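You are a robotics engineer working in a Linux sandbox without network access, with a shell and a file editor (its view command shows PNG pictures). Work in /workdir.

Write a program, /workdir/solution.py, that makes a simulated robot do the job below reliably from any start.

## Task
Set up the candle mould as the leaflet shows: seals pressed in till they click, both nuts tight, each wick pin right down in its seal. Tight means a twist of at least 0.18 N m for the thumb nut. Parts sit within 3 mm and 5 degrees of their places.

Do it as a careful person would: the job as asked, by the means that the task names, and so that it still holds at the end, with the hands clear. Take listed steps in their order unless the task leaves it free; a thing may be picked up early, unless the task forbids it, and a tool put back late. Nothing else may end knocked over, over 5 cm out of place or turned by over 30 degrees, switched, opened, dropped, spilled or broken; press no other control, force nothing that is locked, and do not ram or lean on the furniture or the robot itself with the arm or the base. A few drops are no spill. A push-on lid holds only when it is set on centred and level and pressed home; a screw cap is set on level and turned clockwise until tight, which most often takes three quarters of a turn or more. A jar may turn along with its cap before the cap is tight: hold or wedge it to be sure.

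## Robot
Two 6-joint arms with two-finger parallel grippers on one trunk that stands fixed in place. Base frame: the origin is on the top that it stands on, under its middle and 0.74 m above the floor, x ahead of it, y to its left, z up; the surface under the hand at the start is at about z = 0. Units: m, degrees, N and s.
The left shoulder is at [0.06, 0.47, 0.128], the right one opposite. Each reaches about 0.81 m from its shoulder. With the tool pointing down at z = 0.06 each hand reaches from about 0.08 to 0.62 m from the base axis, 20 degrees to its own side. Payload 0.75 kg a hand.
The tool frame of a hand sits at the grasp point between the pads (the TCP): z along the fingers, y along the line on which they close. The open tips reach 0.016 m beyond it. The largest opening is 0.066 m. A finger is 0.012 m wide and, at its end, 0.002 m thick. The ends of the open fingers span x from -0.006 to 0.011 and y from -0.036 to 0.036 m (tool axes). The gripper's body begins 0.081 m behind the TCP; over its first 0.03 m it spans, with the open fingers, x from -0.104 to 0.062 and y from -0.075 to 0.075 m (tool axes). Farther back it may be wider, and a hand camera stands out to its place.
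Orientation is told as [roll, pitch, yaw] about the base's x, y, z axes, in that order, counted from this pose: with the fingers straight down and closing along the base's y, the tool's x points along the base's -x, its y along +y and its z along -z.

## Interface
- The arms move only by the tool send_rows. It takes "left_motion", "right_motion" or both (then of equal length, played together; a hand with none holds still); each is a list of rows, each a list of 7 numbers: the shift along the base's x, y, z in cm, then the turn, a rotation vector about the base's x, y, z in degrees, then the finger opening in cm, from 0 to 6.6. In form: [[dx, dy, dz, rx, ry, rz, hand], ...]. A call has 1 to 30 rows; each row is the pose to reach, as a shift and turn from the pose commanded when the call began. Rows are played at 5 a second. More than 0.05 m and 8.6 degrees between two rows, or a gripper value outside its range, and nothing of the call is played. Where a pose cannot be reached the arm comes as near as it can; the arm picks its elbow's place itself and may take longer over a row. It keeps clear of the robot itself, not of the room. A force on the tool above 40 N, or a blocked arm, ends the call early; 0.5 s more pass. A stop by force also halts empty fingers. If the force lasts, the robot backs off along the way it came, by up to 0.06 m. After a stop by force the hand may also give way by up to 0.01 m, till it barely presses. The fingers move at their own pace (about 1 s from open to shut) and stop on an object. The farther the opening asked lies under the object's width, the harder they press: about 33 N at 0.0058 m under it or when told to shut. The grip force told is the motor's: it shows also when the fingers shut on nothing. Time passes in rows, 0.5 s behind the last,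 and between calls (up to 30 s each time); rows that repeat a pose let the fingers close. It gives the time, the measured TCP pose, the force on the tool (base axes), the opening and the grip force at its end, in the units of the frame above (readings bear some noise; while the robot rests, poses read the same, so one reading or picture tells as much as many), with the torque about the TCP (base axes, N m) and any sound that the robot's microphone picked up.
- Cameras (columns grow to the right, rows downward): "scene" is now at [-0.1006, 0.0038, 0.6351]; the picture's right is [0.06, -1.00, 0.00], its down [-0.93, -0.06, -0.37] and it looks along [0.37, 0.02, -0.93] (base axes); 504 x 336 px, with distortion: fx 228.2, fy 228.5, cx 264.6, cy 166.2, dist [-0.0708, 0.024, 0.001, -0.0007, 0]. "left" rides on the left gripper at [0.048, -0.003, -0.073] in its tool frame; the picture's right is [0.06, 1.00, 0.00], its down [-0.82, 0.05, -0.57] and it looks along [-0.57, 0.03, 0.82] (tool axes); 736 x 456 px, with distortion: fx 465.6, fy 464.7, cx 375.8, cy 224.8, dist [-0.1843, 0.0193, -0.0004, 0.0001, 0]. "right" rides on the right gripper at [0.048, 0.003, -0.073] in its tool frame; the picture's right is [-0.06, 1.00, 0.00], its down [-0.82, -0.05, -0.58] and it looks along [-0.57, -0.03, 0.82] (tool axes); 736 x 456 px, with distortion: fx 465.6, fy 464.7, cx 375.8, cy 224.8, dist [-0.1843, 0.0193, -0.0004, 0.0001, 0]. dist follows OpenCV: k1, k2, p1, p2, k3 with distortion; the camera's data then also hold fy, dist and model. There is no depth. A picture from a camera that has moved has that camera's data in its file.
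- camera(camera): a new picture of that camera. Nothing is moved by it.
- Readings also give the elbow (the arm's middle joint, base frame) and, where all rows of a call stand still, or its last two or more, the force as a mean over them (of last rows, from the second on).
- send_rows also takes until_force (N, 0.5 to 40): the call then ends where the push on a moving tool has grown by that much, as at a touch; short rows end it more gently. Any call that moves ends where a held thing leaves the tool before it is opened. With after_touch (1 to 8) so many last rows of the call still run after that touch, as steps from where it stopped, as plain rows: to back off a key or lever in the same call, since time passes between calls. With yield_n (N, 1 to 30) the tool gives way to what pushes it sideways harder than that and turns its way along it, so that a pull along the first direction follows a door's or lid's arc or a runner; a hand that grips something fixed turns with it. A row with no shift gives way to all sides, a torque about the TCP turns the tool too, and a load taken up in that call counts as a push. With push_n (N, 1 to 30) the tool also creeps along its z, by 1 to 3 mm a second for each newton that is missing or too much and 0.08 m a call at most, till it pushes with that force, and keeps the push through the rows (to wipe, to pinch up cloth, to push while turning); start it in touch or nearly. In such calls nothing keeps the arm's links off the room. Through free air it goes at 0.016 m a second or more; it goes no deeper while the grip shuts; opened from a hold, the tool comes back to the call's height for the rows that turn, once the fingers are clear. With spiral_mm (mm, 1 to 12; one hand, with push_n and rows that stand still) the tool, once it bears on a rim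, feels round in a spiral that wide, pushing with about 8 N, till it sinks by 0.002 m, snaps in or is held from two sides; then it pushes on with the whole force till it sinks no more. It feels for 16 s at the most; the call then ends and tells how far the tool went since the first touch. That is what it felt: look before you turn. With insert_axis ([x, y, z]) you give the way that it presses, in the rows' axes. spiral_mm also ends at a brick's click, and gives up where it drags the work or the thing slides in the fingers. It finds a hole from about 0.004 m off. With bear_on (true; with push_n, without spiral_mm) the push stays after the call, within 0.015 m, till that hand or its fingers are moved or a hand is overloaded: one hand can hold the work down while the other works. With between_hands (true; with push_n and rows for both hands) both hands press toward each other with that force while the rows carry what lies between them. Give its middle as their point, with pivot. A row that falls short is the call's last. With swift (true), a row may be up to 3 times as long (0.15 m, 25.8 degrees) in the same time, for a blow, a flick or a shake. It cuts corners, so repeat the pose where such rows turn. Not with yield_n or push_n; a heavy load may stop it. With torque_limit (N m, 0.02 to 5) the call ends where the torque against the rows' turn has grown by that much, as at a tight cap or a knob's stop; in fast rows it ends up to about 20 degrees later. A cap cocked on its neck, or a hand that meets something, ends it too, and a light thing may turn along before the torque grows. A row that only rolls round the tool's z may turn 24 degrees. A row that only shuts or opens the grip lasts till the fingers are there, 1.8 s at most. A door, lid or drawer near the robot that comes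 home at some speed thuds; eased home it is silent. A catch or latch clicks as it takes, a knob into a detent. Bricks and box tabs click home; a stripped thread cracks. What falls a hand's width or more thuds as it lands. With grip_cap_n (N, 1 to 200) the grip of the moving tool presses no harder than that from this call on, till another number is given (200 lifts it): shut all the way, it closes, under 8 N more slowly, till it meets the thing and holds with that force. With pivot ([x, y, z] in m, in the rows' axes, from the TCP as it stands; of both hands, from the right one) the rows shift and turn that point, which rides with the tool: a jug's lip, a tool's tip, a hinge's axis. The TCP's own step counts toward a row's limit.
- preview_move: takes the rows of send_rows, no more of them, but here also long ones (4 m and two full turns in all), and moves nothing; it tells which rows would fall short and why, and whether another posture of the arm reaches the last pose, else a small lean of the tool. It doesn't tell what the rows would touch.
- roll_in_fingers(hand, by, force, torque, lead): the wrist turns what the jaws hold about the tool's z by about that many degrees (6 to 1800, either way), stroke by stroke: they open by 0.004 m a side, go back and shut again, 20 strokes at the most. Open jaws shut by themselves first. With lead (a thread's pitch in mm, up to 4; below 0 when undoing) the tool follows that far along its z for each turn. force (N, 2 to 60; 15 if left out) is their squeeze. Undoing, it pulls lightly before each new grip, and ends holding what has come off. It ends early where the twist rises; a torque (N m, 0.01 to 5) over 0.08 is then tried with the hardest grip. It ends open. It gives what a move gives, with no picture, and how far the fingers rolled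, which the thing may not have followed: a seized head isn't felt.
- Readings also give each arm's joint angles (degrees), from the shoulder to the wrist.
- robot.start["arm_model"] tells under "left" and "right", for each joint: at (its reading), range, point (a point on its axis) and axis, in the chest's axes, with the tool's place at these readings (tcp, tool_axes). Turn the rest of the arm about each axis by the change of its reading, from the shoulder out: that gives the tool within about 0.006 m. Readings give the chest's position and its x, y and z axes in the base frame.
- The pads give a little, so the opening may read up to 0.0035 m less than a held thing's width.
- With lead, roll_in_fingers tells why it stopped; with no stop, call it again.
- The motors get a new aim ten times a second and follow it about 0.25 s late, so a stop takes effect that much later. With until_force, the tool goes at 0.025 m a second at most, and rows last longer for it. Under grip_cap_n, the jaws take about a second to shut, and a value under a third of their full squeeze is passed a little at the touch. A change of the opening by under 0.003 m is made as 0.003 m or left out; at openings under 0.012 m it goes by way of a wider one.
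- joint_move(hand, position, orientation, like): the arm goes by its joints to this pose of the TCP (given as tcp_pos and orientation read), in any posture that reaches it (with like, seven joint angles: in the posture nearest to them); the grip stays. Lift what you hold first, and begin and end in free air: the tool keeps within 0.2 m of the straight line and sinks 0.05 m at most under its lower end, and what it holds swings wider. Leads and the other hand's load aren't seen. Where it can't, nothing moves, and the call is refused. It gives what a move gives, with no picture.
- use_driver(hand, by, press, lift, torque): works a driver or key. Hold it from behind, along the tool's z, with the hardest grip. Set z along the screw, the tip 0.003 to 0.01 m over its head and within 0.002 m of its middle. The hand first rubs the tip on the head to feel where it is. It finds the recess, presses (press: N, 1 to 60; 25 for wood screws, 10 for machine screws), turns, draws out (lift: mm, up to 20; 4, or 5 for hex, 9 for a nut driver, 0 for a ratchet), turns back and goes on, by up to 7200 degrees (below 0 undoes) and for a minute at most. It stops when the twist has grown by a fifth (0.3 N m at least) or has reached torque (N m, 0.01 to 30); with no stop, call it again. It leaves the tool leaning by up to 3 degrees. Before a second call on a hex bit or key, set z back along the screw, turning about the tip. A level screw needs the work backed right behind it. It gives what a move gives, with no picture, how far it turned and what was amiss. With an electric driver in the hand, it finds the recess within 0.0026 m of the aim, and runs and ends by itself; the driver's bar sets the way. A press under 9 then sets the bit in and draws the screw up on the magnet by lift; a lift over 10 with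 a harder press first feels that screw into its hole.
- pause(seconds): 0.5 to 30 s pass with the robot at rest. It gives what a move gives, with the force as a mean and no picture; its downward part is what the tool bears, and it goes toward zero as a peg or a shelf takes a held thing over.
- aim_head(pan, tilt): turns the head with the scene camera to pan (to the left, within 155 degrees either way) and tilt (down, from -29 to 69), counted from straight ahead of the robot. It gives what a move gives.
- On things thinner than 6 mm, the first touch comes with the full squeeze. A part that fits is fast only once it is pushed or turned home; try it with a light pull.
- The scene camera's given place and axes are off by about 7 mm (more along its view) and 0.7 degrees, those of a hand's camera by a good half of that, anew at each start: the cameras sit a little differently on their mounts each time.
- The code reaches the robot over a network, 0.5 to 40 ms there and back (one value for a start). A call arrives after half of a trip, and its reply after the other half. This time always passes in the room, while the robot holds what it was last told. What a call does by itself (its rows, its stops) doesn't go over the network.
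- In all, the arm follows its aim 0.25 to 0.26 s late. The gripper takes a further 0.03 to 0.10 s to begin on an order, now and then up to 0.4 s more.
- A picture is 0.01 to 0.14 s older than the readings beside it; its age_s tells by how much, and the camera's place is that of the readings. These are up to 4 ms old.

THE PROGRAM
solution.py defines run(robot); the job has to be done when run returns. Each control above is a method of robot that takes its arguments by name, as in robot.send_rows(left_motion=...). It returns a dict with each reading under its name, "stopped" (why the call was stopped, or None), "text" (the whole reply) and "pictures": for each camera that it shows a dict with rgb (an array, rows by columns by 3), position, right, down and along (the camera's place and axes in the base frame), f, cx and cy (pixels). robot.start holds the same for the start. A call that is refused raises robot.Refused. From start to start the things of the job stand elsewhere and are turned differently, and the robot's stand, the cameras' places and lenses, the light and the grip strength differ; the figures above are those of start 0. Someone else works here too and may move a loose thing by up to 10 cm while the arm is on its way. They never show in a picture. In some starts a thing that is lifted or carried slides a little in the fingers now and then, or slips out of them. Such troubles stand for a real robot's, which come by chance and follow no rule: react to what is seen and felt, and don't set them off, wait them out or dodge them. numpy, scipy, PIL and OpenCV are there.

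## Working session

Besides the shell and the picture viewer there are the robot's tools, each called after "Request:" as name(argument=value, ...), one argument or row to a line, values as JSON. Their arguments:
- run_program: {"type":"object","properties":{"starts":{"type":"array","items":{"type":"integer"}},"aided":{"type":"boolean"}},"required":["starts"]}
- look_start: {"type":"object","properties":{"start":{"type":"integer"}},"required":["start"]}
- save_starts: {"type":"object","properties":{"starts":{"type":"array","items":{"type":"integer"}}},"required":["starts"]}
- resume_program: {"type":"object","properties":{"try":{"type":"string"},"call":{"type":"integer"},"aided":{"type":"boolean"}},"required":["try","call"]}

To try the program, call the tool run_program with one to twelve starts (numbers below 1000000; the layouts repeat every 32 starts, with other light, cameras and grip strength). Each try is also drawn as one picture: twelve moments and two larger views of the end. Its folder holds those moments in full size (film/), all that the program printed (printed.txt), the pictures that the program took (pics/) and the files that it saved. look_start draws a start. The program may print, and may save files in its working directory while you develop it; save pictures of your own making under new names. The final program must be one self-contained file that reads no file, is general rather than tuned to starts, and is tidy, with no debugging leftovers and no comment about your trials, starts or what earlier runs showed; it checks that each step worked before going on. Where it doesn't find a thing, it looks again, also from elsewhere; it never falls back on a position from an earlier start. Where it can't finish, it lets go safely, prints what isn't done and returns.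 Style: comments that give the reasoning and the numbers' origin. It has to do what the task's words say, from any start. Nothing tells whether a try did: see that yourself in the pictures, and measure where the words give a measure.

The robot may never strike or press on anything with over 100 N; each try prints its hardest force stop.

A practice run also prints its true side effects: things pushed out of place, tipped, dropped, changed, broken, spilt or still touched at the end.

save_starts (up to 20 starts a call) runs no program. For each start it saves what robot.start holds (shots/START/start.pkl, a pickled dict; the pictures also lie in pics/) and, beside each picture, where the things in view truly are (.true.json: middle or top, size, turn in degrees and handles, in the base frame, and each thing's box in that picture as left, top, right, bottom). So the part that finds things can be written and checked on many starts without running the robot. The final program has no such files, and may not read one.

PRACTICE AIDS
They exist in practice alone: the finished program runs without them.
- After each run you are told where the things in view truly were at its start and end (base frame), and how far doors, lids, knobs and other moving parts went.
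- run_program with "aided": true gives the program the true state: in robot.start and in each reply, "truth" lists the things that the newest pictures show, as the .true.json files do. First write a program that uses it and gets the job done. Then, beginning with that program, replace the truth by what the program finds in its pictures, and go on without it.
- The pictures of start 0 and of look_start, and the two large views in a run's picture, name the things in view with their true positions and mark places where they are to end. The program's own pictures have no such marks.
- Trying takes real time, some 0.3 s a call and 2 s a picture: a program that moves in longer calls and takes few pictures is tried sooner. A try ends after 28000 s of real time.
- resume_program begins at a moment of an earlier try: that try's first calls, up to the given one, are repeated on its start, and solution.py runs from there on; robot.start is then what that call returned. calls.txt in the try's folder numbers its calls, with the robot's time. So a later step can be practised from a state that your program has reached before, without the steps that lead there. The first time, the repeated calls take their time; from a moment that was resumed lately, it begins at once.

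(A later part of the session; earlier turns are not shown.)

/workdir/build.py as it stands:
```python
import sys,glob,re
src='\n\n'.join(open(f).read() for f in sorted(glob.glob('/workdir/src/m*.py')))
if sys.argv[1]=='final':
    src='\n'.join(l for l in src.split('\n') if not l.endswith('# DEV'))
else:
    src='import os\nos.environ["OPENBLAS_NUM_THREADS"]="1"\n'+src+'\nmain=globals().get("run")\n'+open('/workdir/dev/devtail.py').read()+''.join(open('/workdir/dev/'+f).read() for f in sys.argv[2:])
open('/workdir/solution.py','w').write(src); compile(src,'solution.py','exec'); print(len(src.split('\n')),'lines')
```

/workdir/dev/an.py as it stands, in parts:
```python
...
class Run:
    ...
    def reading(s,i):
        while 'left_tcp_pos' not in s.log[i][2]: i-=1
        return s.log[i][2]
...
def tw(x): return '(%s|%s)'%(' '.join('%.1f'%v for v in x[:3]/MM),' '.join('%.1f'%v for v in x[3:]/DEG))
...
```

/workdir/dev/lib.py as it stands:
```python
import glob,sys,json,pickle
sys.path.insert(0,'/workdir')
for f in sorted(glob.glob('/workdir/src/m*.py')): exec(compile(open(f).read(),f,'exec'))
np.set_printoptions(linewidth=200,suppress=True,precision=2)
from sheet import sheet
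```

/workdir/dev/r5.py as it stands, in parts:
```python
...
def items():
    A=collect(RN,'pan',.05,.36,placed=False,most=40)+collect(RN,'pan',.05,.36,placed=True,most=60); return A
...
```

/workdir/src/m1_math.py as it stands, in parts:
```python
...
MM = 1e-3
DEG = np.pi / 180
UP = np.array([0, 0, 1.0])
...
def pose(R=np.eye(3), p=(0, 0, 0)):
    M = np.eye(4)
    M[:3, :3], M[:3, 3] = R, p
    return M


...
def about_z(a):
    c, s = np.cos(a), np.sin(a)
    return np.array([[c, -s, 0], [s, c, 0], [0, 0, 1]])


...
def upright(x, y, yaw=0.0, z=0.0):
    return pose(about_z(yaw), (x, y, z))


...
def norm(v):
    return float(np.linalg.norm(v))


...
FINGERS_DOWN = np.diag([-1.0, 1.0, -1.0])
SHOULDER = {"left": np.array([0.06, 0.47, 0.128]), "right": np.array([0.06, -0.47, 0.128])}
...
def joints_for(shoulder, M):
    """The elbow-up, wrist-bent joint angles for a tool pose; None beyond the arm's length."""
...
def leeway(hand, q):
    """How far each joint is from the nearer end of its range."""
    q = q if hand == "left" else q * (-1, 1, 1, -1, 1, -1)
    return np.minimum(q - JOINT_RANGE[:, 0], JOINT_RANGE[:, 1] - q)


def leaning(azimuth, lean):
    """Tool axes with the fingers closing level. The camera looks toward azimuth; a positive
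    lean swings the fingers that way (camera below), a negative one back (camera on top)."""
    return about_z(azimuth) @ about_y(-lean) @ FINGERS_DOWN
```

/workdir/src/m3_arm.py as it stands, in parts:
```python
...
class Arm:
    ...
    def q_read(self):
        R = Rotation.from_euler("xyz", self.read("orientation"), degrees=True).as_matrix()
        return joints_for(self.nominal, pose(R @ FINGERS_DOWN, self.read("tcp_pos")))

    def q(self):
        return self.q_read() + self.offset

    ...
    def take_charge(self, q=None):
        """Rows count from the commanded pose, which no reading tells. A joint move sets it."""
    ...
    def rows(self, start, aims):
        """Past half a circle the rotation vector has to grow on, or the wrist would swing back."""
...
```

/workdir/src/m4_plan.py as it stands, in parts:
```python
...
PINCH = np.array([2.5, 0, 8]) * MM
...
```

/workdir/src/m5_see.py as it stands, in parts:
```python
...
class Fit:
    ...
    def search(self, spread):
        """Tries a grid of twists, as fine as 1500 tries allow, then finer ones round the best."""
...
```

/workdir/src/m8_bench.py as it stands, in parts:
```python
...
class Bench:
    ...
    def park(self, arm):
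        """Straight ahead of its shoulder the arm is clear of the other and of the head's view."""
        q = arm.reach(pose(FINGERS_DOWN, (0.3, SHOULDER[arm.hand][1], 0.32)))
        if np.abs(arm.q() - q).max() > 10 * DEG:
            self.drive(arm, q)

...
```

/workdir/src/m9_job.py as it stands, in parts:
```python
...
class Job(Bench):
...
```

View /workdir/v/a.png

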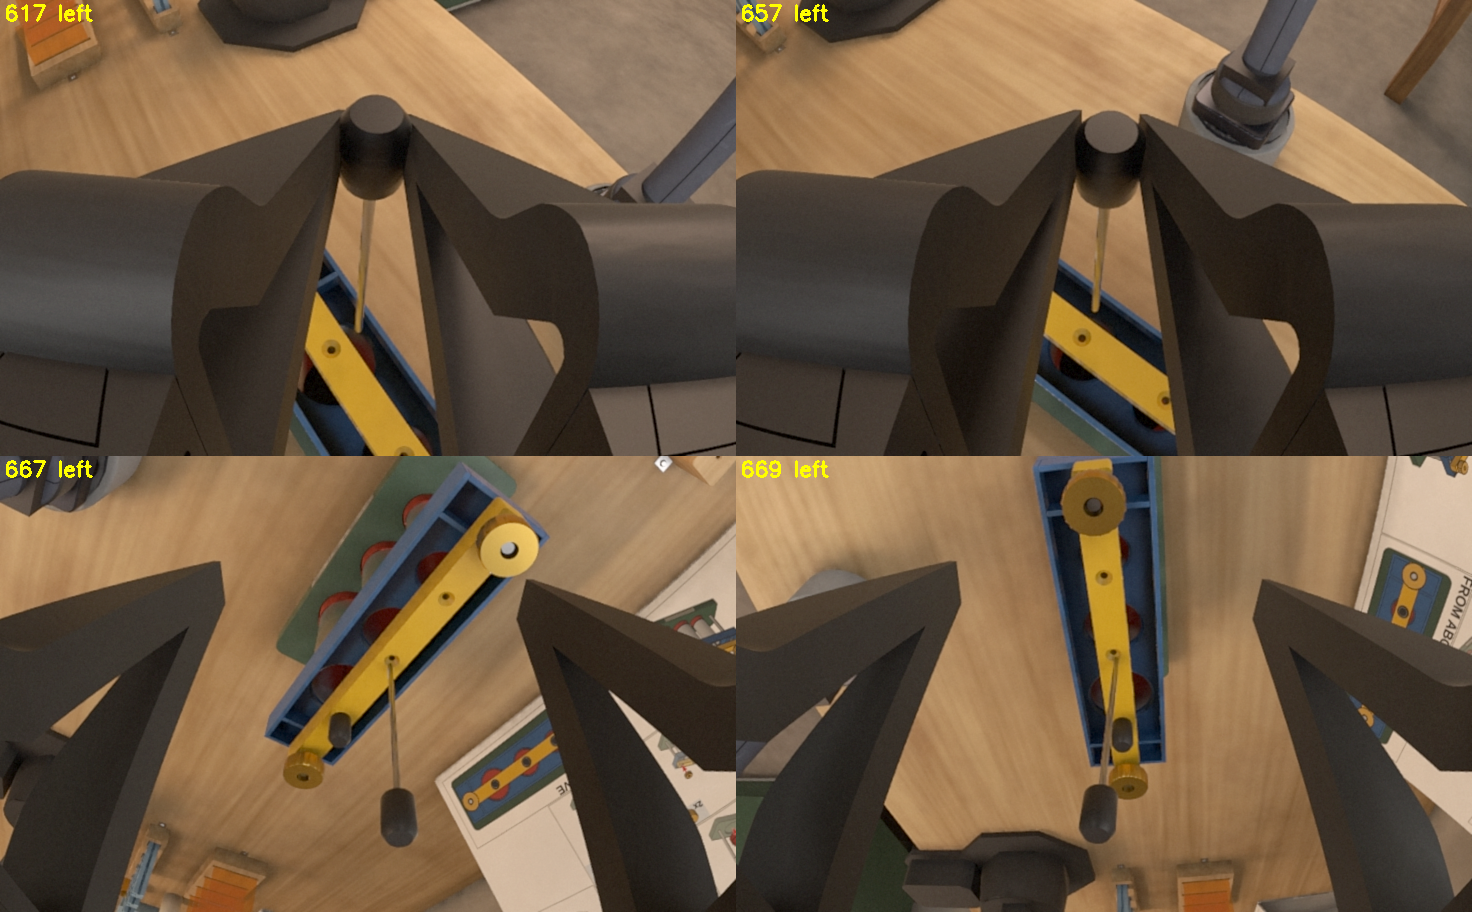

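```bash
cd /workdir/dev && python3 an.py 044_start144 617 664 ease,mould,seated,tip | cut -c1-200; python3 - <<'E'
from an import *
r=Run('044_start160')
for i,e in enumerate(r.log):
    if e[0]=='preview_move': print(i,e[2],np.round(list(e[1].values())[0][-1],1))
E
cat devtail.py
```

```text
617 1110s grasp sup 0.93 n 61 (-0.8 0.1 0.4|0.1 -0.2 0.2) no truth
617 1110s grasp sup 0.93 n 61 (-0.8 0.1 0.5|0.1 -0.2 0.2) no truth
617 1110s grasp sup 0.97 n 15 (-0.8 0.1 0.5|0.1 -0.2 0.2) no truth
617 1110s local sup 0.91 n 67 (0.4 -0.4 0.2|-0.0 -0.0 -0.0)
621 1118s settle 3 (0.0 0.1 0.1|0.1 0.2 0.1)
622 1119s stage 91 (-0.4 0.8 1.9|-0.3 -0.4 -0.4) [-0.1, -0.2, 5.0] 
623 1122s stage 69 (-0.1 0.1 0.9|-0.0 -0.4 -0.3) [1.4, 0.0, 4.3] 
624 1124s stage 47 (-0.7 0.7 1.2|-0.2 -0.7 -0.9) [0.7, 0.1, 3.7] 
625 1126s stage 25 (-0.4 1.2 1.7|-0.5 -0.6 -0.6) [1.2, -0.8, 4.2] 
626 1130s stage 0 (-0.0 0.5 0.7|-0.3 -0.7 -0.6) [0.5, -0.1, 4.5] 
635 1144s settle 1 (-0.2 0.1 -0.6|-0.3 -0.0 -0.0)
636 1146s poke (0.5 -0.3 0.6|0.6 0.0 -0.6) [0.4, -0.9, 2.5]
637 1148s poke (0.4 -0.3 0.1|0.4 0.1 -0.4) [-3.1, 7.9, -0.7]
638 1149s poke (0.6 -0.4 0.0|-0.0 -0.3 -0.3) [-3.2, 6.8, 2.6]
== 643 1153s plan pin cost 0.2 True left -60 [0.25 0.03 0.04]
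645 1158s measure pin flip 0 sup 0.84 n 33 moved (-0.1 -0.1 1.0|0.0 -0.0 -0.0) no truth
647 1162s settle 0 (-0.3 0.1 -1.9|-0.4 -0.3 0.3)
648 1163s grip pin short 1.7 F 32
657 1181s grasp sup 0.93 n 57 (-0.8 0.0 0.4|0.3 0.2 0.5) no truth
657 1181s grasp sup 0.94 n 57 (-0.9 0.0 0.7|0.3 0.2 0.5) no truth
657 1181s grasp sup 1.00 n 15 (-0.9 0.0 0.6|0.3 0.2 0.5) no truth
657 1181s local sup 0.80 n 73 (0.4 -0.7 0.5|-0.0 -0.0 -0.0)
661 1188s settle 3 (1.0 0.7 -0.2|-0.0 -0.1 0.1)
662 1190s stage 91 (-0.8 0.3 0.6|-0.2 0.0 -0.2) [12.2, -11.0, 2.1] 
663 1192s stage 69 (-2.7 -1.8 10.8|-2.4 0.2 -0.3) [4.8, -3.7, 13.9] 
49 {'stopped': None, 'every row is in reach': '', 'pictures': {}} [-38.4  -9.8 -27.7  -2.1  -1.3 140.7   6.6]
50 {'stopped': None, 'every row is in reach': '', 'pictures': {}} [-23.9 -24.1 -26.2  -1.8   0.2 115.8   6.6]
72 {'stopped': None, 'left hand would fall short': "row 9 (row 9: the arm would meet the robot's body; short by 0.005 m and 1.0 degrees; no clear posture reaches the last pose from here; it does with the tool turned by [20.0, 22.0, 0.0] degrees about the base axes)", 'pictures': {}} [-28.5 -13.3 -28.9  18.7  48.7 -39.1   3.4]
73 {'stopped': None, 'left hand would fall short': "row 9 (row 9: the arm would meet the robot's body; short by 0.006 m and 1.0 degrees; no clear posture reaches the last pose from here)", 'pictures': {}} [ -28.7  -13.1  -28.5  -97.2   33.6 -190.5    3.4]
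74 {'stopped': None, 'every row is in reach': '', 'pictures': {}} [ -13.3  -33.1  -29.   -20.2  -13.2 -105.9    3.4]
75 {'stopped': None, 'every row is in reach': '', 'pictures': {}} [ -8.2 -54.5 -27.6 -17.1 -14.3 -95.1   3.4]

# ---- development wrapper ----
import pickle, time, traceback, os, sys
np.set_printoptions(linewidth=250,suppress=True,precision=2)
class Rec:
    def __init__(s,r):
        s.r=r; s.start=r.start; s.Refused=r.Refused; s.log=[('start',{},s.slim(r.start))]; s.notes=[]; s.trace=open('trace.txt','w')
    def slim(s,r):
        r={k:v for k,v in r.items() if k!='text'}
        if r.get('pictures'): r['pictures']={c:{k:v for k,v in p.items() if k!='rgb'} for c,p in r['pictures'].items()}
        return r
    def dump(s):
        pickle.dump((s.log,s.notes),open('log.pkl','wb'))
    def note(s,*a):
        s.notes.append((len(s.log)-1,)+a)
        if a[0] in('plan','find','trouble'): s.dump()
        if a[0] in('plan','trouble'): print(len(s.log)-1,a[:6],'cpu %.0f'%time.process_time(),file=s.trace,flush=True)
    def __getattr__(s,name):
        f=getattr(s.r,name)
        def g(**k):
            try: r=f(**k)
            except s.Refused as e: s.log.append((name,k,{'refused':str(e)})); print('REFUSED',name,e); raise
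            s.log.append((name,k,s.slim(r)))
            if r.get('stopped') and 'torque grew' not in r['stopped']: print('  [%d]'%(len(s.log)-1),r['stopped'][:150])
            if r.get('heard') and r['heard']!='snap': print('  [%d] heard'%(len(s.log)-1),r['heard'])
            return r
        return g
def run(robot):
    global NOTE
    rec=Rec(robot); t=time.time(); NOTE=rec.note
    try: main(rec)
    except Exception: traceback.print_exc(file=sys.stdout)
    finally:
        rec.dump(); print('real %.0f cpu %.0f calls %d'%(time.time()-t,time.process_time(),len(rec.log)))
```

```bash
cd /workdir/dev && cat > q13.py <<'E'
from an import *
# every pin insertion: stage gaps and forces
names=sorted(glob.glob('/workdir/runs/0[34][0-9]_start*/log.pkl'))
n=0
for f in names:
    name=f.split('/')[-2]
    if int(name[:3])<36 or name[:3] in('041','043'): continue
    r=Run(name); N=r.notes
    for k,a in enumerate(N):
        if a[1]=='stage' and a[2]=='pin' and a[3]>.085:
            S=[b for b in N[k:k+12] if b[1]=='stage' and b[2]=='pin'][:5]
            S=[S[0]]+list(itertools.takewhile(lambda b:b[3]<.085,S[1:]))
            st=[b for b in N[:k] if b[1]=='settle'][-1]
            n+=1
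            worst=max(b[4][2] for b in S)
            if worst>2.8*MM or len(S)<5: print(name,a[0],'settle',st[3],tw(st[4]),' / '.join('%.0f %s'%(b[3]/MM,tw(b[4])) for b in S))
    for a in N:
        if a[1]=='trouble' and 'pin' in a[2]: print('   ',name,a[0],a[2])
print(n)
E
python3 q13.py
```

```text
036_start31 613 settle 3 (-2.6 2.5 -2.9|0.5 0.4 -0.1) 91 (0.0 -0.8 8.8|-1.5 -0.7 -0.1)
036_start57 600 settle 3 (1.0 -0.6 0.3|-0.3 -0.4 -0.1) 91 (0.4 -1.0 2.9|-0.1 -0.0 0.0) / 69 (0.5 -0.6 3.2|-0.3 -0.3 -0.2) / 47 (0.9 -1.3 2.9|-0.0 0.0 -0.2) / 25 (0.7 -0.6 2.8|-0.2 -0.4 -0.2) / 0 (0.6 -0.7 1.5|-0.2 -0.4 -0.0)
    038_start1 250 no grip gets the pin to its seat
    038_start1 250 no grip gets the pin to its seat
    038_start1 250 no grip gets the pin to its seat
    038_start1 250 no grip gets the pin to its seat
    038_start1 250 no grip gets the pin to its seat
    038_start1 250 no grip gets the pin to its seat
    038_start1 250 no grip gets the pin to its seat
    038_start1 250 no grip gets the pin to its seat
    038_start1 250 no grip gets the pin to its seat
    038_start1 250 no grip gets the pin to its seat
    038_start1 250 no grip gets the pin to its seat
    038_start1 250 no grip gets the pin to its seat
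    038_start1 250 no grip gets the pin to its seat
    038_start1 250 no grip gets the pin to its seat
    038_start1 250 no grip gets the pin to its seat
    038_start1 250 no grip gets the pin to its seat
    038_start1 250 no grip gets the pin to its seat
    038_start1 250 no grip gets the pin to its seat
    038_start1 250 no grip gets the pin to its seat
    038_start1 250 no grip gets the pin to its seat
    038_start1 250 no grip gets the pin to its seat
    038_start1 250 no grip gets the pin to its seat
    038_start1 250 no grip gets the pin to its seat
    038_start1 250 no grip gets the pin to its seat
    038_start20 308 no grip gets the pin to its seat
    038_start20 313 no grip gets the pin to its seat
    038_start20 318 no grip gets the pin to its seat
    038_start20 323 no grip gets the pin to its seat
    038_start20 328 no grip gets the pin to its seat
    038_start20 333 no grip gets the pin to its seat
    038_start20 338 no grip gets the pin to its seat
    038_start20 343 no grip gets the pin to its seat
    038_start20 348 no grip gets the pin to its seat
    038_start20 353 no grip gets the pin to its seat
    038_start20 358 no grip gets the pin to its seat
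    038_start20 363 no grip gets the pin to its seat
    038_start20 368 no grip gets the pin to its seat
    038_start20 373 no grip gets the pin to its seat
    038_start20 378 no grip gets the pin to its seat
    038_start20 383 no grip gets the pin to its seat
    038_start20 388 no grip gets the pin to its seat
    038_start20 393 no grip gets the pin to its seat
    038_start20 398 no grip gets the pin to its seat
    038_start20 403 no grip gets the pin to its seat
    038_start20 408 no grip gets the pin to its seat
    038_start20 413 no grip gets the pin to its seat
    038_start20 418 no grip gets the pin to its seat
    038_start20 423 no grip gets the pin to its seat
    038_start3 296 no grip gets the pin to its seat
    038_start3 296 no grip gets the pin to its seat
    038_start3 296 no grip gets the pin to its seat
    038_start3 296 no grip gets the pin to its seat
    038_start3 296 no grip gets the pin to its seat
    038_start3 296 no grip gets the pin to its seat
    038_start3 296 no grip gets the pin to its seat
    038_start3 296 no grip gets the pin to its seat
    038_start3 296 no grip gets the pin to its seat
    038_start3 296 no grip gets the pin to its seat
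    038_start3 296 no grip gets the pin to its seat
    038_start3 296 no grip gets the pin to its seat
    038_start3 296 no grip gets the pin to its seat
    038_start3 296 no grip gets the pin to its seat
    038_start3 296 no grip gets the pin to its seat
    038_start3 296 no grip gets the pin to its seat
    038_start3 296 no grip gets the pin to its seat
    038_start3 296 no grip gets the pin to its seat
    038_start3 296 no grip gets the pin to its seat
    038_start3 296 no grip gets the pin to its seat
    038_start3 296 no grip gets the pin to its seat
    038_start3 296 no grip gets the pin to its seat
    038_start3 296 no grip gets the pin to its seat
    038_start3 296 no grip gets the pin to its seat
    038_start6 300 no grip gets the pin to its seat
    038_start6 304 no grip gets the pin to its seat
    038_start6 308 no grip gets the pin to its seat
    038_start6 312 no grip gets the pin to its seat
    038_start6 316 no grip gets the pin to its seat
    038_start6 320 no grip gets the pin to its seat
    038_start6 324 no grip gets the pin to its seat
    038_start6 328 no grip gets the pin to its seat
    038_start6 332 no grip gets the pin to its seat
    038_start6 336 no grip gets the pin to its seat
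    038_start6 340 no grip gets the pin to its seat
    038_start6 344 no grip gets the pin to its seat
    038_start6 348 no grip gets the pin to its seat
    038_start6 352 no grip gets the pin to its seat
    038_start6 356 no grip gets the pin to its seat
    038_start6 360 no grip gets the pin to its seat
    038_start6 364 no grip gets the pin to its seat
    038_start6 368 no grip gets the pin to its seat
    038_start6 372 no grip gets the pin to its seat
    038_start6 376 no grip gets the pin to its seat
    038_start6 380 no grip gets the pin to its seat
    038_start6 384 no grip gets the pin to its seat
    038_start6 388 no grip gets the pin to its seat
    038_start6 392 no grip gets the pin to its seat
    038_start6 396 no grip gets the pin to its seat
    039_start105 642 the pin sticks
    040_start114 662 the pin does not sit right
040_start115 579 settle 3 (1.2 -0.8 2.7|-0.4 -0.3 0.3) 91 (0.0 -0.4 1.0|-0.2 -0.2 -0.2) / 69 (-0.1 -0.0 2.8|-0.4 -0.5 -0.5) / 47 (0.9 -0.1 0.9|-0.1 -0.2 -0.4) / 25 (0.1 -0.2 -1.4|-0.2 -0.1 0.1) / 0 (0.3 -0.1 0.8|-0.3 -0.2 -0.1)
040_start116 623 settle 3 (-2.7 0.5 -0.2|0.1 0.4 -0.1) 91 (-0.1 -1.1 3.8|-0.1 -0.3 0.1) / 69 (0.7 -2.2 -1.5|0.1 0.2 0.1) / 47 (0.1 0.1 0.4|-0.1 -0.3 -0.1) / 25 (0.5 -0.6 -0.5|-0.0 0.1 -0.1) / 0 (0.5 -0.3 0.1|-0.0 -0.1 -0.4)
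040_start119 562 settle 3 (-0.7 0.8 -0.1|0.2 0.0 0.4) 91 (-0.4 0.2 -1.5|-0.1 0.0 -0.3) / 69 (-0.7 0.2 3.3|-0.3 -0.1 -0.2) / 47 (-0.4 0.4 -3.1|0.1 0.1 -0.0) / 25 (-0.3 0.1 -1.7|0.0 -0.0 -0.2) / 0 (-0.4 -0.0 -1.0|0.0 0.0 -0.3)
040_start123 865 settle 3 (-2.3 -0.8 0.1|-0.1 0.1 -0.3) 91 (1.6 -0.8 3.1|-0.2 -0.1 0.1) / 69 (1.5 -1.3 1.3|-0.1 -0.3 -0.2) / 47 (0.1 -0.7 1.3|-0.2 -0.4 -0.5) / 25 (0.6 -1.8 1.6|-0.1 -0.3 -0.5) / 0 (1.0 -1.5 2.3|-0.3 -0.2 -0.2)
042_start126 606 settle 3 (-1.4 0.5 -0.2|-0.2 -0.1 0.1) 91 (-0.2 0.1 -1.1|0.1 -0.1 -0.2) / 69 (-0.6 -0.1 5.2|-0.4 -0.2 -0.1)
042_start130 675 settle 3 (-1.2 1.4 -1.3|0.2 0.2 0.2) 91 (0.2 0.1 4.0|-0.5 -0.2 -0.2)
    042_start133 639 the pin does not sit right
042_start135 616 settle 3 (0.8 -0.6 -0.4|-0.3 -0.3 0.2) 91 (-0.1 0.1 1.1|0.0 0.0 -0.5) / 69 (-0.4 0.3 3.5|-0.3 -0.3 -0.6) / 47 (-0.1 -0.3 -0.1|0.0 -0.2 -0.3) / 25 (0.5 -0.1 0.8|-0.0 -0.1 -0.4) / 0 (0.3 -0.3 0.8|-0.1 -0.1 -0.5)
044_start141 627 settle 3 (0.4 0.3 -2.1|-0.0 0.0 0.0) 91 (-0.1 -0.1 1.1|0.2 -0.3 -0.2) / 69 (0.0 -0.2 4.2|-0.0 -0.5 -0.1)
044_start143 595 settle 3 (0.1 -0.0 -1.6|0.0 -0.1 0.1) 91 (-1.0 0.1 1.3|-0.2 -0.2 -0.0) / 69 (-0.4 0.4 1.1|-0.1 -0.2 0.1) / 47 (-0.2 0.1 1.9|0.0 -0.2 -0.1) / 25 (-0.3 0.1 2.8|0.0 -0.4 0.0) / 0 (-0.4 0.4 3.1|-0.3 -0.5 -0.0)
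044_start143 629 settle 3 (-1.4 0.9 0.7|0.0 0.3 -0.0) 91 (-0.9 0.5 3.3|-0.3 -0.4 -0.3) / 69 (0.6 -0.8 -0.7|-0.1 -0.2 -0.0) / 47 (0.6 -0.6 0.2|-0.2 -0.2 -0.3) / 25 (-0.3 0.4 0.2|-0.3 -0.5 -0.2) / 0 (0.4 -0.1 0.5|-0.2 -0.5 -0.3)
044_start144 662 settle 3 (1.0 0.7 -0.2|-0.0 -0.1 0.1) 91 (-0.8 0.3 0.6|-0.2 0.0 -0.2) / 69 (-2.7 -1.8 10.8|-2.4 0.2 -0.3)
    044_start144 675 the pin does not sit right
044_start157 592 settle 3 (-1.1 2.7 -2.9|0.3 0.2 0.1) 91 (0.2 0.6 1.6|-0.5 -0.2 0.2) / 69 (0.6 -0.4 -2.5|0.2 0.2 -0.0) / 47 (0.2 -0.4 2.8|-0.3 -0.1 0.2) / 25 (0.6 -0.3 -1.0|-0.2 -0.1 0.0) / 0 (0.8 -0.4 -0.6|-0.0 -0.0 -0.1)
158
```

```bash
cd /workdir/dev && cat x18.py | head -30; cat > x19.py <<'E'

def main(robot):
    import re
    job=Job(robot); arm=job.arms[0]; arm.take_charge(); job.park(arm)
    at=upright(-0.003,0.341)
    def lowest(R,pinch,opening):
        qs=[joints_for(arm.shoulder,pose(R,np.r_[pinch[:2],z]-R@PINCH)) for z in np.arange(60,15,-2.5)*MM]
        if any(q is None for q in qs): return None
        above=np.r_[qs[0][0],np.array([-10,90,0,100])*DEG,qs[0][5]]
        aims=[*np.linspace(arm.q_read(),above,6)[1:],*np.linspace(above,qs[0],5)[1:],*qs[1:]]
        arm.opening=opening
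        rep=robot.preview_move(**arm.rows(arm.aim,aims))
        s=rep.get('left hand would fall short')
        if not s: return 'all',qs[-4]
        k=int(re.search(r'\d+',s).group()); return '%.1f %s'%(60-2.5*(k-10),s[s.index('('):][8:45]),qs[-4]
    for lean in (-50,-40,-30,30,40,50,60):
        for waist in (-76,-70,-60):
            best=None
            for az in range(0,360,2):
                R=leaning(az*DEG,lean*DEG); q=joints_for(arm.shoulder,pose(R,np.array([-.003,.341,.0245])-R@PINCH))
                if q is None or leeway('left',q)[1:].min()<-3*DEG: continue
                if best is None or abs(q[0]/DEG-waist)<best[0]: best=(abs(q[0]/DEG-waist),R,az)
            if best is None or best[0]>3: continue
            out=[lowest(best[1],at[:3,3],o*MM) for o in (66,51,41,0)]
            print(lean,best[2],(out[0][1]/DEG).round(0),[o[0][:4] for o in out],out[0][0][4:])
E
cd .. && python3 build.py dev x19.py
```

```text
def main(robot):
    job=Job(robot)
    for arm in job.arms: arm.take_charge()
    for arm in job.arms: job.park(arm)
    def ask(arm,g):
        g=np.array(g,float)*DEG
        if arm.hand=='right': g=g*(-1,1,1,-1,1,-1)
        arm.allows(g); e=robot.log[-1]; t=[v for k,v in e[2].items() if 'short' in k]
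        print(arm.hand,(g/DEG).round(0),(arm.tool(g)[:3,3]*1000).round(0),t[0][:150] if t else 'ok')
    L,R=job.arms
    for arm in (L,R):
      for q1 in(-74,-78,-85,-100,-120,-140):
        ask(arm,(q1,10,100,0,70,0))
    for q1 in(-80,-90,-100,-116):
        for lean in(-45,-30,-20,0):
            M=pose(leaning(q1*DEG,0),(-0.003,.341,.0325))
            for az in range(0,360,6):
                g=Grip((0,0,24.5),az,lean,.04,0); q=joints_for(L.shoulder,upright(-.003,.341)@g.pose)
                if q is not None and abs(q[0]/DEG-q1)<2.5 and abs(q[5])<90*DEG and q[2]<170*DEG: ask(L,q/DEG); break
    for q3 in(155,160,165,170): ask(L,(0,-20,q3,0,60,0))
    for q1 in(60,70,90): ask(L,(q1,10,100,0,70,0))
    for q5 in(15,5,-10,121,125): ask(L,(0,10,100,0,q5,0))
2505 lines
```

Request:
run_program(
  starts=[0],
)

```text
start 0: the program ran to its end; ended at 7 s after 66 calls; force stops 0; side effects: none; picture: runs/045_start0/film.png
truly, at the start (base frame, m): small mould tube middle [0.332, 0.099, 0.038], turned -56.0 degrees; medium mould tube middle [0.269, 0.177, 0.038], turned 49.0 degrees; large mould tube middle [0.505, 0.273, 0.038], turned 147.0 degrees; pouring pan middle [0.03, -0.262, 0.011], turned -29.0 degrees; wick bridge middle [0.176, -0.35, 0.008], turned -90.0 degrees; wick pin middle [0.336, 0.284, 0.072], turned -90.0 degrees; wick pin middle [0.336, 0.24, 0.072], turned -90.0 degrees; wick pin middle [0.336, 0.194, 0.072], turned -90.0 degrees; small seal middle [0.06, 0.167, 0.014], turned 89.0 degrees; medium seal middle [-0.003, 0.341, 0.014], turned -164.0 degrees; large seal middle [0.156, 0.136, 0.014], turned -25.0 degrees; thumb nut middle [0.299, -0.17, 0.008], turned 157.0 degrees; thumb nut middle [0.275,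 -0.352, 0.008], turned 80.0 degrees; amber pane middle [0.285, -0.56, 0.044], turned 0.0 degrees; amber pane middle [0.285, -0.608, 0.044], turned 0.0 degrees; mould leaflet middle [0.484, -0.054, 0.133], turned -95.0 degrees
truly, at the end (base frame, m): small mould tube middle [0.332, 0.099, 0.038], turned -56.0 degrees; medium mould tube middle [0.269, 0.177, 0.038], turned 49.0 degrees; large mould tube middle [0.505, 0.273, 0.038], turned 147.0 degrees; pouring pan middle [0.03, -0.262, 0.011], turned -29.0 degrees; wick bridge middle [0.176, -0.35, 0.008], turned -90.0 degrees; wick pin middle [0.336, 0.284, 0.072], turned -90.0 degrees; wick pin middle [0.336, 0.24, 0.072], turned -90.0 degrees; wick pin middle [0.336, 0.194, 0.072], turned -90.0 degrees; small seal middle [0.06, 0.167, 0.014], turned 89.0 degrees; medium seal middle [-0.003, 0.341, 0.014], turned -164.0 degrees; large seal middle [0.156, 0.136, 0.014], turned -25.0 degrees; thumb nut middle [0.299, -0.17, 0.008], turned 157.0 degrees; thumb nut middle [0.275, -0.352, 0.008], turned 80.0 degrees; amber pane middle [0.285, -0.56, 0.044], turned 0.0 degrees; amber pane middle [0.285, -0.608, 0.044], turned 0.0 degrees; amber pane middle [0.285, -0.654, 0.044], turned 0.0 degrees
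-50 320 [-75.   7. 144. -27.  75. -17.] ['62.5', '62.5', '62.5', '62.5']  the arm would meet the robot's body; 
-50 330 [-70.   5. 148. -31.  73. -18.] ['62.5', '62.5', '62.5', '62.5']  the arm would meet the robot's body; 
-50 348 [-60.   0. 155. -38.  69. -20.] ['62.5', '62.5', '62.5', '62.5']  the arm would meet the robot's body; 
-40 326 [-76.  -3. 149. -28.  68. -24.] ['62.5', '62.5', '62.5', '62.5']  the arm would meet the robot's body; 
-40 340 [-70.  -7. 154. -33.  66. -27.] ['62.5', '62.5', '62.5', '62.5']  the arm would meet the robot's body; 
-40 356 [-62. -13. 160. -38.  63. -32.] ['62.5', '62.5', '62.5', '62.5']  the arm would meet the robot's body; 
-30 344 [-76. -17. 157. -30.  60. -40.] ['62.5', '62.5', '62.5', '62.5']  the arm would meet the robot's body; 
30 170 [-76. -20. 159. -32.  59. 135.] ['62.5', '62.5', '62.5', '62.5']  the arm would meet the robot's body; 
40 148 [-76.  -5. 150. -29.  69. 155.] ['62.5', '62.5', '62.5', '62.5']  the arm would meet the robot's body; 
40 162 [-70.  -9. 155. -34.  66. 151.] ['62.5', '62.5', '62.5', '62.5']  the arm would meet the robot's body; 
50 140 [-76.   6. 145. -28.  76. 162.] ['62.5', '62.5', '62.5', '62.5']  the arm would meet the robot's body; 
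50 150 [-71.   3. 148. -31.  73. 161.] ['62.5', '62.5', '62.5', '62.5']  the arm would meet the robot's body; 
50 170 [-59.  -2. 156. -39.  69. 159.] ['62.5', '62.5', '62.5', '62.5']  the arm would meet the robot's body; 
60 136 [-75.  15. 140. -27.  82. 167.] ['62.5', '62.5', '62.5', '62.5']  the arm would meet the robot's body; 
60 146 [-70.  13. 144. -31.  80. 167.] ['62.5', '62.5', '62.5', '62.5']  the arm would meet the robot's body; 
60 162 [-60.  10. 150. -37.  75. 166.] ['62.5', '62.5', '62.5', '62.5']  the arm would meet the robot's body; 
real 104 cpu 3 calls 67
```

```bash
cd /workdir/dev && cat > x19.py <<'E'

def main(robot):
    import re
    job=Job(robot); arm=job.arms[0]; arm.take_charge(); job.park(arm)
    def ask(q,opening):
        above=np.r_[q[0],np.array([-10,90,0,100])*DEG,q[5]]
        aims=[*np.linspace(arm.q_read(),above,6)[1:],*np.linspace(above,q,5)[1:]]
        arm.opening=opening
        s=robot.preview_move(**arm.rows(arm.aim,aims)).get('left hand would fall short')
        if not s: return 'ok'
        m=re.search(r'short by ([\d.]+) m and ([\d.]+)',s); return '%s r%s %.0f/%s'%('B' if 'body' in s else 'J',re.search(r'\d+',s).group(),float(m.group(1))*1000,m.group(2))
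    P=np.array([-.003,.341,.0245])
    for lean in (30,40,50,60):
        best=None
        for az in range(0,360,2):
            R=leaning(az*DEG,lean*DEG); q=joints_for(arm.shoulder,pose(R,P-R@PINCH))
            if q is None or leeway('left',q)[1:5].min()<-3*DEG: continue
            if best is None or abs(q[0]/DEG+75)<best[0]: best=(abs(q[0]/DEG+75),R,az,q)
        _,R,az,q=best
        print('lean',lean,az,(q/DEG).round(0),'openings',[ask(q,o*MM) for o in (66,41,0)],'z+30',ask(joints_for(arm.shoulder,pose(R,P+UP*.03-R@PINCH)),.05))
        out=[]
        for roll in range(-150,181,30):
            R2=R@about_z(roll*DEG); q=joints_for(arm.shoulder,pose(R2,P-R2@PINCH))
            out.append('%d(%.0f) %s'%(roll,np.arcsin(R2[2,1])/DEG,ask(q,.05) if abs(q[5])<170*DEG else '-'))
        print('    ',' | '.join(out))
E
cd .. && python3 build.py dev x19.py
```

```text
2505 lines
```

Request:
run_program(
  starts=[0],
)

```text
start 0: the program ran to its end; ended at 6 s after 65 calls; force stops 0; side effects: none; picture: runs/046_start0/film.png
truly, at the start (base frame, m): small mould tube middle [0.332, 0.099, 0.038], turned -56.0 degrees; medium mould tube middle [0.269, 0.177, 0.038], turned 49.0 degrees; large mould tube middle [0.505, 0.273, 0.038], turned 147.0 degrees; pouring pan middle [0.03, -0.262, 0.011], turned -29.0 degrees; wick bridge middle [0.176, -0.35, 0.008], turned -90.0 degrees; wick pin middle [0.336, 0.284, 0.072], turned -90.0 degrees; wick pin middle [0.336, 0.24, 0.072], turned -90.0 degrees; wick pin middle [0.336, 0.194, 0.072], turned -90.0 degrees; small seal middle [0.06, 0.167, 0.014], turned 89.0 degrees; medium seal middle [-0.003, 0.341, 0.014], turned -164.0 degrees; large seal middle [0.156, 0.136, 0.014], turned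 -25.0 degrees; thumb nut middle [0.299, -0.17, 0.008], turned 157.0 degrees; thumb nut middle [0.275, -0.352, 0.008], turned 80.0 degrees; amber pane middle [0.285, -0.56, 0.044], turned 0.0 degrees; amber pane middle [0.285, -0.608, 0.044], turned 0.0 degrees; mould leaflet middle [0.484, -0.054, 0.133], turned -95.0 degrees
truly, at the end (base frame, m): small mould tube middle [0.332, 0.099, 0.038], turned -56.0 degrees; medium mould tube middle [0.269, 0.177, 0.038], turned 49.0 degrees; large mould tube middle [0.505, 0.273, 0.038], turned 147.0 degrees; pouring pan middle [0.03, -0.262, 0.011], turned -29.0 degrees; wick bridge middle [0.176, -0.35, 0.008], turned -90.0 degrees; wick pin middle [0.336, 0.284, 0.072], turned -90.0 degrees; wick pin middle [0.336, 0.24, 0.072], turned -90.0 degrees; wick pin middle [0.336, 0.194, 0.072], turned -90.0 degrees; small seal middle [0.06, 0.167, 0.014], turned 89.0 degrees; medium seal middle [-0.003, 0.341, 0.014], turned -164.0 degrees; large seal middle [0.156, 0.136, 0.014], turned -25.0 degrees; thumb nut middle [0.299, -0.17, 0.008], turned 157.0 degrees; thumb nut middle [0.275, -0.352, 0.008], turned 80.0 degrees; amber pane middle [0.285, -0.56, 0.044], turned 0.0 degrees; amber pane middle [0.285, -0.608, 0.044], turned 0.0 degrees; amber pane middle [0.285, -0.654, 0.044], turned 0.0 degrees
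lean 30 172 [-75. -21. 159. -33.  59. 134.] openings ['B r9 47/7.0', 'B r9 47/7.0', 'B r9 47/7.0'] z+30 B r9 37/4.0
     -150(-14) B r9 48/7.0 | -120(-26) B r9 22/3.0 | -90(-30) ok | -60(-26) B r9 16/2.0 | -30(-14) B r9 47/7.0 | 0(0) B r9 47/7.0 | 30(14) B r9 49/8.0 | 60(26) B r9 26/3.0 | 90(30) B r9 18/2.0 | 120(26) B r9 24/3.0 | 150(14) B r9 54/6.0 | 180(0) B r9 49/7.0
lean 40 150 [-75.  -5. 151. -30.  68. 154.] openings ['B r9 35/7.0', 'B r9 35/7.0', 'B r9 35/7.0'] z+30 B r9 28/4.0
     -150(-19) B r9 14/2.0 | -120(-34) ok | -90(-40) ok | -60(-34) B r9 24/3.0 | -30(-19) B r9 30/4.0 | 0(0) B r9 35/7.0 | 30(19) - | 60(34) ok | 90(40) ok | 120(34) B r9 31/5.0 | 150(19) B r9 31/5.0 | 180(0) B r9 33/5.0
lean 50 142 [-75.   5. 145. -28.  75. 162.] openings ['B r9 21/4.0', 'B r9 21/4.0', 'B r9 21/4.0'] z+30 B r9 21/4.0
     -150(-23) B r9 4/1.0 | -120(-42) ok | -90(-50) ok | -60(-42) B r9 16/3.0 | -30(-23) B r9 18/3.0 | 0(0) B r9 21/4.0 | 30(23) B r9 8/1.0 | 60(42) ok | 90(50) ok | 120(42) B r9 23/4.0 | 150(23) B r9 20/4.0 | 180(0) B r9 19/3.0
lean 60 136 [-75.  15. 140. -27.  82. 167.] openings ['B r9 13/2.0', 'B r9 13/2.0', 'B r9 13/2.0'] z+30 B r9 14/3.0
     -150(-26) ok | -120(-49) ok | -90(-60) ok | -60(-49) B r9 4/1.0 | -30(-26) B r9 16/3.0 | 0(0) B r9 13/2.0 | 30(26) ok | 60(49) ok | 90(60) ok | 120(49) B r9 10/2.0 | 150(26) B r9 16/3.0 | 180(0) B r9 13/3.0
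real 45 cpu 2 calls 66
```

```bash
cd /workdir/dev && grep -l "log.pkl" x*.py aid.py; cat > q14.py <<'E'
from an import *
import collections
def qread(r,i,hand):
    d=r.reading(i); R=Rotation.from_euler("xyz",d[hand+'_orientation'],degrees=True).as_matrix()
    return joints_for(pose(p=SHOULDER[hand]),pose(R@FINGERS_DOWN,d[hand+'_tcp_pos']))
C=collections.Counter(); rows=[]
for f in sorted(glob.glob('/workdir/runs/04[024]_start*/log.pkl')):
    name=f.split('/')[-2]; r=Run(name); N=r.notes
    for k,a in enumerate(N):
        if a[1]=='stage' and a[2]=='pin' and a[3]>.085:
            st=[b for b in N[:k] if b[1]=='settle'][-1]; i=st[0]; m=norm(st[4][:2])/MM
            q=qread(r,i,st[2]); rows.append((m,*(q/DEG)))
            C[st[3],min(int(m/.4),4)]+=1
            if m>1.2:
                print(name,i,tw(st[4]),(q/DEG).round(0))
                for j in range(i-2,i+1): print('       dq',((qread(r,j,st[2])-qread(r,j-1,st[2]))/DEG).round(2),'row',np.round(r.log[j][1][st[2]+'_motion'][-1][:3],2) if r.log[j][0]=='send_rows' else '')
print(sorted(C.items()))
E
python3 q14.py | head -90
```

```text
040_start114 683 (1.2 -1.0 1.9|-0.4 -0.4 0.2) [-52.  30.  62. -65.  75. -99.]
       dq [-0.14  0.17 -0.23  0.17 -0.16 -0.72] row [-0.18 -0.15 -0.02]
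       dq [-0.14  0.1  -0.29  0.1   0.31  0.46] row [-0.18  0.04  0.21]
       dq [ 0.06  0.01  0.36 -0.14  0.08 -0.46] row [ 0.2   0.17 -0.35]
040_start115 578 (1.2 -0.8 2.7|-0.4 -0.3 0.3) [-45.  34.  52. -58.  91. -97.]
       dq [-0.03  0.1  -0.49  0.51 -0.11 -0.89] row [-0.2  -0.12 -0.03]
       dq [-0.08 -0.02  0.26 -0.5   0.08  0.76] row [-0.22  0.07 -0.06]
       dq [-0.04  0.04  0.46  0.23  0.08 -0.13] row [ 0.03  0.05 -0.09]
040_start116 622 (-2.7 0.5 -0.2|0.1 0.4 -0.1) [-43.  33.  52. -63.  92. -94.]
       dq [ 0.2   0.2   0.3  -0.1   0.07 -0.41] row [-0.04  0.19 -0.27]
       dq [-0.02  0.31 -1.27 -0.14  0.42 -0.07] row [-0.21 -0.15  0.58]
       dq [ 0.04 -0.44  1.05  0.35 -0.58  0.44] row [-0.31  0.29  0.7 ]
040_start116 653 (1.4 1.0 -0.0|-0.1 -0.4 0.3) [ -46.    2.   95.  -53.   50. -114.]
       dq [ 0.06  0.18 -0.31 -0.6   0.08  0.5 ] row [-0.09 -0.03  0.14]
       dq [ 0.18  0.07 -0.32  0.86  0.5  -0.51] row [-0.02  0.05  0.06]
       dq [-0.26  0.06 -0.01 -0.45  0.09 -0.02] row [-0.32 -0.01 -0.46]
040_start117 594 (2.0 -1.0 0.2|-0.4 -0.7 0.2) [ -36.  -10.  110.  -53.   56. -101.]
       dq [ 0.25  0.27 -0.18 -0.29  0.16 -0.4 ] row [0.03 0.04 0.02]
       dq [-0.03  0.01 -0.25  0.33  0.26 -0.05] row [-0.15 -0.07  0.13]
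       dq [-0.1  -0.04 -0.04  0.37  0.41 -0.88] row [-0.23  0.13 -0.56]
040_start118 597 (-1.8 -0.7 -4.1|0.0 0.4 0.3) [-44.  32.  53. -59.  90. -95.]
       dq [ 0.23  0.44  0.61 -0.16 -0.27 -0.71] row [ 0.12  0.03 -0.52]
       dq [-0.02  0.06 -0.84  0.02  0.49 -0.32] row [-0.25 -0.06  0.75]
       dq [-0.01  0.1  -1.49  0.33  0.73 -0.14] row [-0.06 -0.04  0.19]
040_start119 617 (0.6 -1.0 0.7|-0.4 -0.3 0.1) [ -47.    2.   96.  -50.   47. -114.]
       dq [-0.1   0.16 -0.42  0.49 -0.11 -1.04] row [-0.03 -0.13  0.12]
       dq [-0.1  -0.   -0.16  0.23  0.18  0.31] row [-0.11  0.02  0.1 ]
       dq [ 0.1   0.03  0.01  0.2   0.34 -0.34] row [ 0.02  0.26 -0.59]
040_start120 633 (1.8 0.4 2.8|0.1 -0.7 0.1) [ 42.  40.  47.  67. 107.  85.]
       dq [-0.17 -0.53  1.77 -0.06 -0.25 -1.43] row [-0.28 -0.31  0.86]
       dq [ 0.02 -0.31 -0.78  0.34  0.19  0.99] row [-0.28  0.07  0.65]
       dq [ 0.03 -0.12  1.4  -0.08 -0.48 -0.53] row [ 0.02  0.11 -0.55]
040_start123 806 (1.7 -1.4 1.7|-0.4 -0.4 0.5) [-42.  30.  56. -55.  97. -90.]
       dq [ 0.16  0.13 -0.4   0.68  0.59 -0.66] row [0.09 0.15 0.04]
       dq [-0.03  0.08 -0.28 -0.53 -0.18  0.27] row [-0.23 -0.26  0.25]
       dq [-0.03  0.13  0.24  0.04  0.49 -0.11] row [-0.17  0.17 -0.33]
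040_start123 864 (-2.3 -0.8 0.1|-0.1 0.1 -0.3) [ -35.  -11.  111.  -55.   54. -103.]
       dq [-0.16  0.23 -0.55  0.11 -0.44 -0.81] row [ 0.03 -0.2   0.17]
       dq [ 0.4   0.08 -0.02 -0.11  1.11  0.67] row [-0.14  0.25 -0.41]
       dq [-0.1  -0.02  0.02  0.21 -0.74 -0.23] row [ 0.03 -0.09 -0.01]
042_start126 605 (-1.4 0.5 -0.2|-0.2 -0.1 0.1) [ -49.   37.   47.  -57.   79. -106.]
       dq [ 0.16  0.31 -0.71 -0.4   0.34 -0.56] row [0.08 0.1  0.31]
       dq [ 0.1   0.06 -0.54  0.18  0.63 -0.54] row [0.03 0.07 0.26]
       dq [ 0.01  0.17  0.04  0.1  -0.2   0.25] row [-0.23 -0.12 -0.43]
042_start126 646 (-1.1 -0.8 0.2|-0.2 -0.1 -0.0) [-44.  34.  52. -60.  91. -96.]
       dq [ 0.22  0.41 -1.43 -0.54  0.46  0.3 ] row [ 0.09 -0.01  0.36]
       dq [ 0.03  0.12 -0.15  0.34  0.47 -0.37] row [-0.28  0.02 -0.19]
       dq [-0.04  0.02  0.02  0.12 -0.3  -0.14] row [-0.05 -0.14 -0.03]
042_start130 644 (0.7 -1.3 2.2|-0.6 -0.3 0.0) [-48.  32.  53. -48.  86. -99.]
       dq [ 0.3   0.41 -0.86 -0.84  0.44  0.34] row [0.05 0.   0.26]
       dq [ 0.03  0.02 -0.23  0.11  0.27 -0.4 ] row [-0.2  -0.04  0.29]
       dq [-0.2   0.06  0.25  0.5  -0.06 -0.5 ] row [-0.1  -0.01 -0.49]
042_start130 674 (-1.2 1.4 -1.3|0.2 0.2 0.2) [-43.  31.  56. -54.  99. -86.]
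       dq [ 0.24  0.22 -0.39  0.21  0.56 -0.19] row [0.06 0.11 0.06]
       dq [-0.15  0.06 -0.71  0.01  0.3  -0.14] row [-0.19 -0.22  0.24]
       dq [-0.01  0.06  0.1  -0.2  -0.34  0.27] row [-0.03 -0.02 -0.27]
042_start131 633 (-1.8 0.9 0.3|0.1 0.1 -0.0) [-44.  34.  52. -60.  91. -91.]
       dq [ 0.11  0.15 -0.2  -0.2   0.24 -0.11] row [-0.03  0.02  0.34]
       dq [-0.01 -0.03 -0.29  0.13  0.17 -0.72] row [-0.21 -0.1   0.19]
       dq [ 0.01 -0.08  0.07 -0.07 -0.51  0.8 ] row [ 0.01 -0.15  0.15]
042_start132 590 (-1.1 1.0 -0.2|0.0 0.0 0.0) [-48.  38.  46. -65.  80. -98.]
       dq [ 0.01  0.39 -0.54 -0.01  0.55 -0.49] row [-0.06  0.01  0.05]
       dq [ 0.01  0.02 -0.7  -0.09  0.14  0.52] row [ 0.04 -0.06  0.48]
       dq [-0.    0.04  0.42  0.01 -0.37 -0.15] row [ 0.01  0.02 -0.51]
042_start132 619 (-0.2 -1.6 0.4|-0.5 -0.2 0.2) [-44.  32.  54. -61.  88. -92.]
       dq [ 0.12  0.08  0.07 -0.02  0.16 -0.68] row [-0.04  0.11 -0.27]
       dq [ 0.01  0.17 -0.53 -0.14  0.04  0.2 ] row [-0.16 -0.2   0.47]
       dq [-0.01 -0.02  0.14  0.35  0.3  -0.51] row [-0.15  0.09 -0.32]
042_start133 612 (-1.1 0.6 -3.8|0.4 0.6 0.6) [ -49.   39.   45.  -62.   81. -103.]
       dq [ 0.05  0.13 -0.83 -0.46  0.37 -0.92] row [ 0.03 -0.02  0.35]
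       dq [ 0.01  0.14  0.42  0.09 -0.37 -0.16] row [ 0.05  0.02 -0.39]
       dq [ 0.02  0.07 -1.38  0.18  0.76  0.46] row [-0.03  0.03  0.57]
042_start133 659 (0.6 -1.1 1.3|-0.4 -0.3 0.1) [ -50.   35.   50.  -55.   76. -108.]
       dq [-0.12  0.25 -1.64  0.49  0.1  -1.61] row [-0.16 -0.18  0.45]
       dq [ 0.02  0.16 -0.01 -0.44  0.33  0.94] row [-0.13  0.07 -0.19]
       dq [ 0.    0.02  0.2   0.36  0.11 -0.64] row [ 0.03  0.03 -0.12]
044_start137 636 (-1.9 1.3 -2.0|0.1 0.2 0.1) [-40.  30.  58. -60.  99. -86.]
       dq [ 0.18  0.07 -0.11  0.01  0.04 -0.53] row [ 0.08  0.07 -0.08]
       dq [ 0.02 -0.08  0.43  0.06  0.11  0.46] row [-0.3  -0.02 -0.04]
       dq [-0.12  0.03 -0.75  0.05 -0.25 -0.31] row [ 0.08 -0.21  0.3 ]
044_start138 639 (-0.5 1.5 -1.5|0.3 0.2 0.3) [-45.  34.  52. -58.  91. -95.]
       dq [-0.    0.48 -0.95 -0.03  0.34 -0.72] row [-0.28 -0.08  0.16]
       dq [-0.12  0.05 -0.97  0.18  0.56 -0.69] row [-0.11  0.01  0.43]
       dq [-0.01 -0.17  0.76 -0.26 -0.45  0.87] row [-0.01 -0.01 -0.3 ]
044_start138 671 (0.8 -1.2 1.5|-0.0 -0.3 -0.1) [ -48.    2.   97.  -49.   48. -113.]
       dq [-0.25 -0.21  0.33 -0.05 -0.38 -0.1 ] row [-0.07 -0.02 -0.05]
       dq [ 0.04  0.    0.49 -1.    0.03  1.32] row [ 0.06  0.11 -0.17]
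       dq [ 0.27 -0.03 -0.06  0.36  0.07 -0.77] row [ 0.32 -0.03  0.5 ]
044_start143 628 (-1.4 0.9 0.7|0.0 0.3 -0.0) [-44.  29.  60. -60.  85. -94.]
       dq [-0.05  0.18 -0.73 -0.1  -0.7  -0.06] row [-0.08 -0.25  0.2 ]
```

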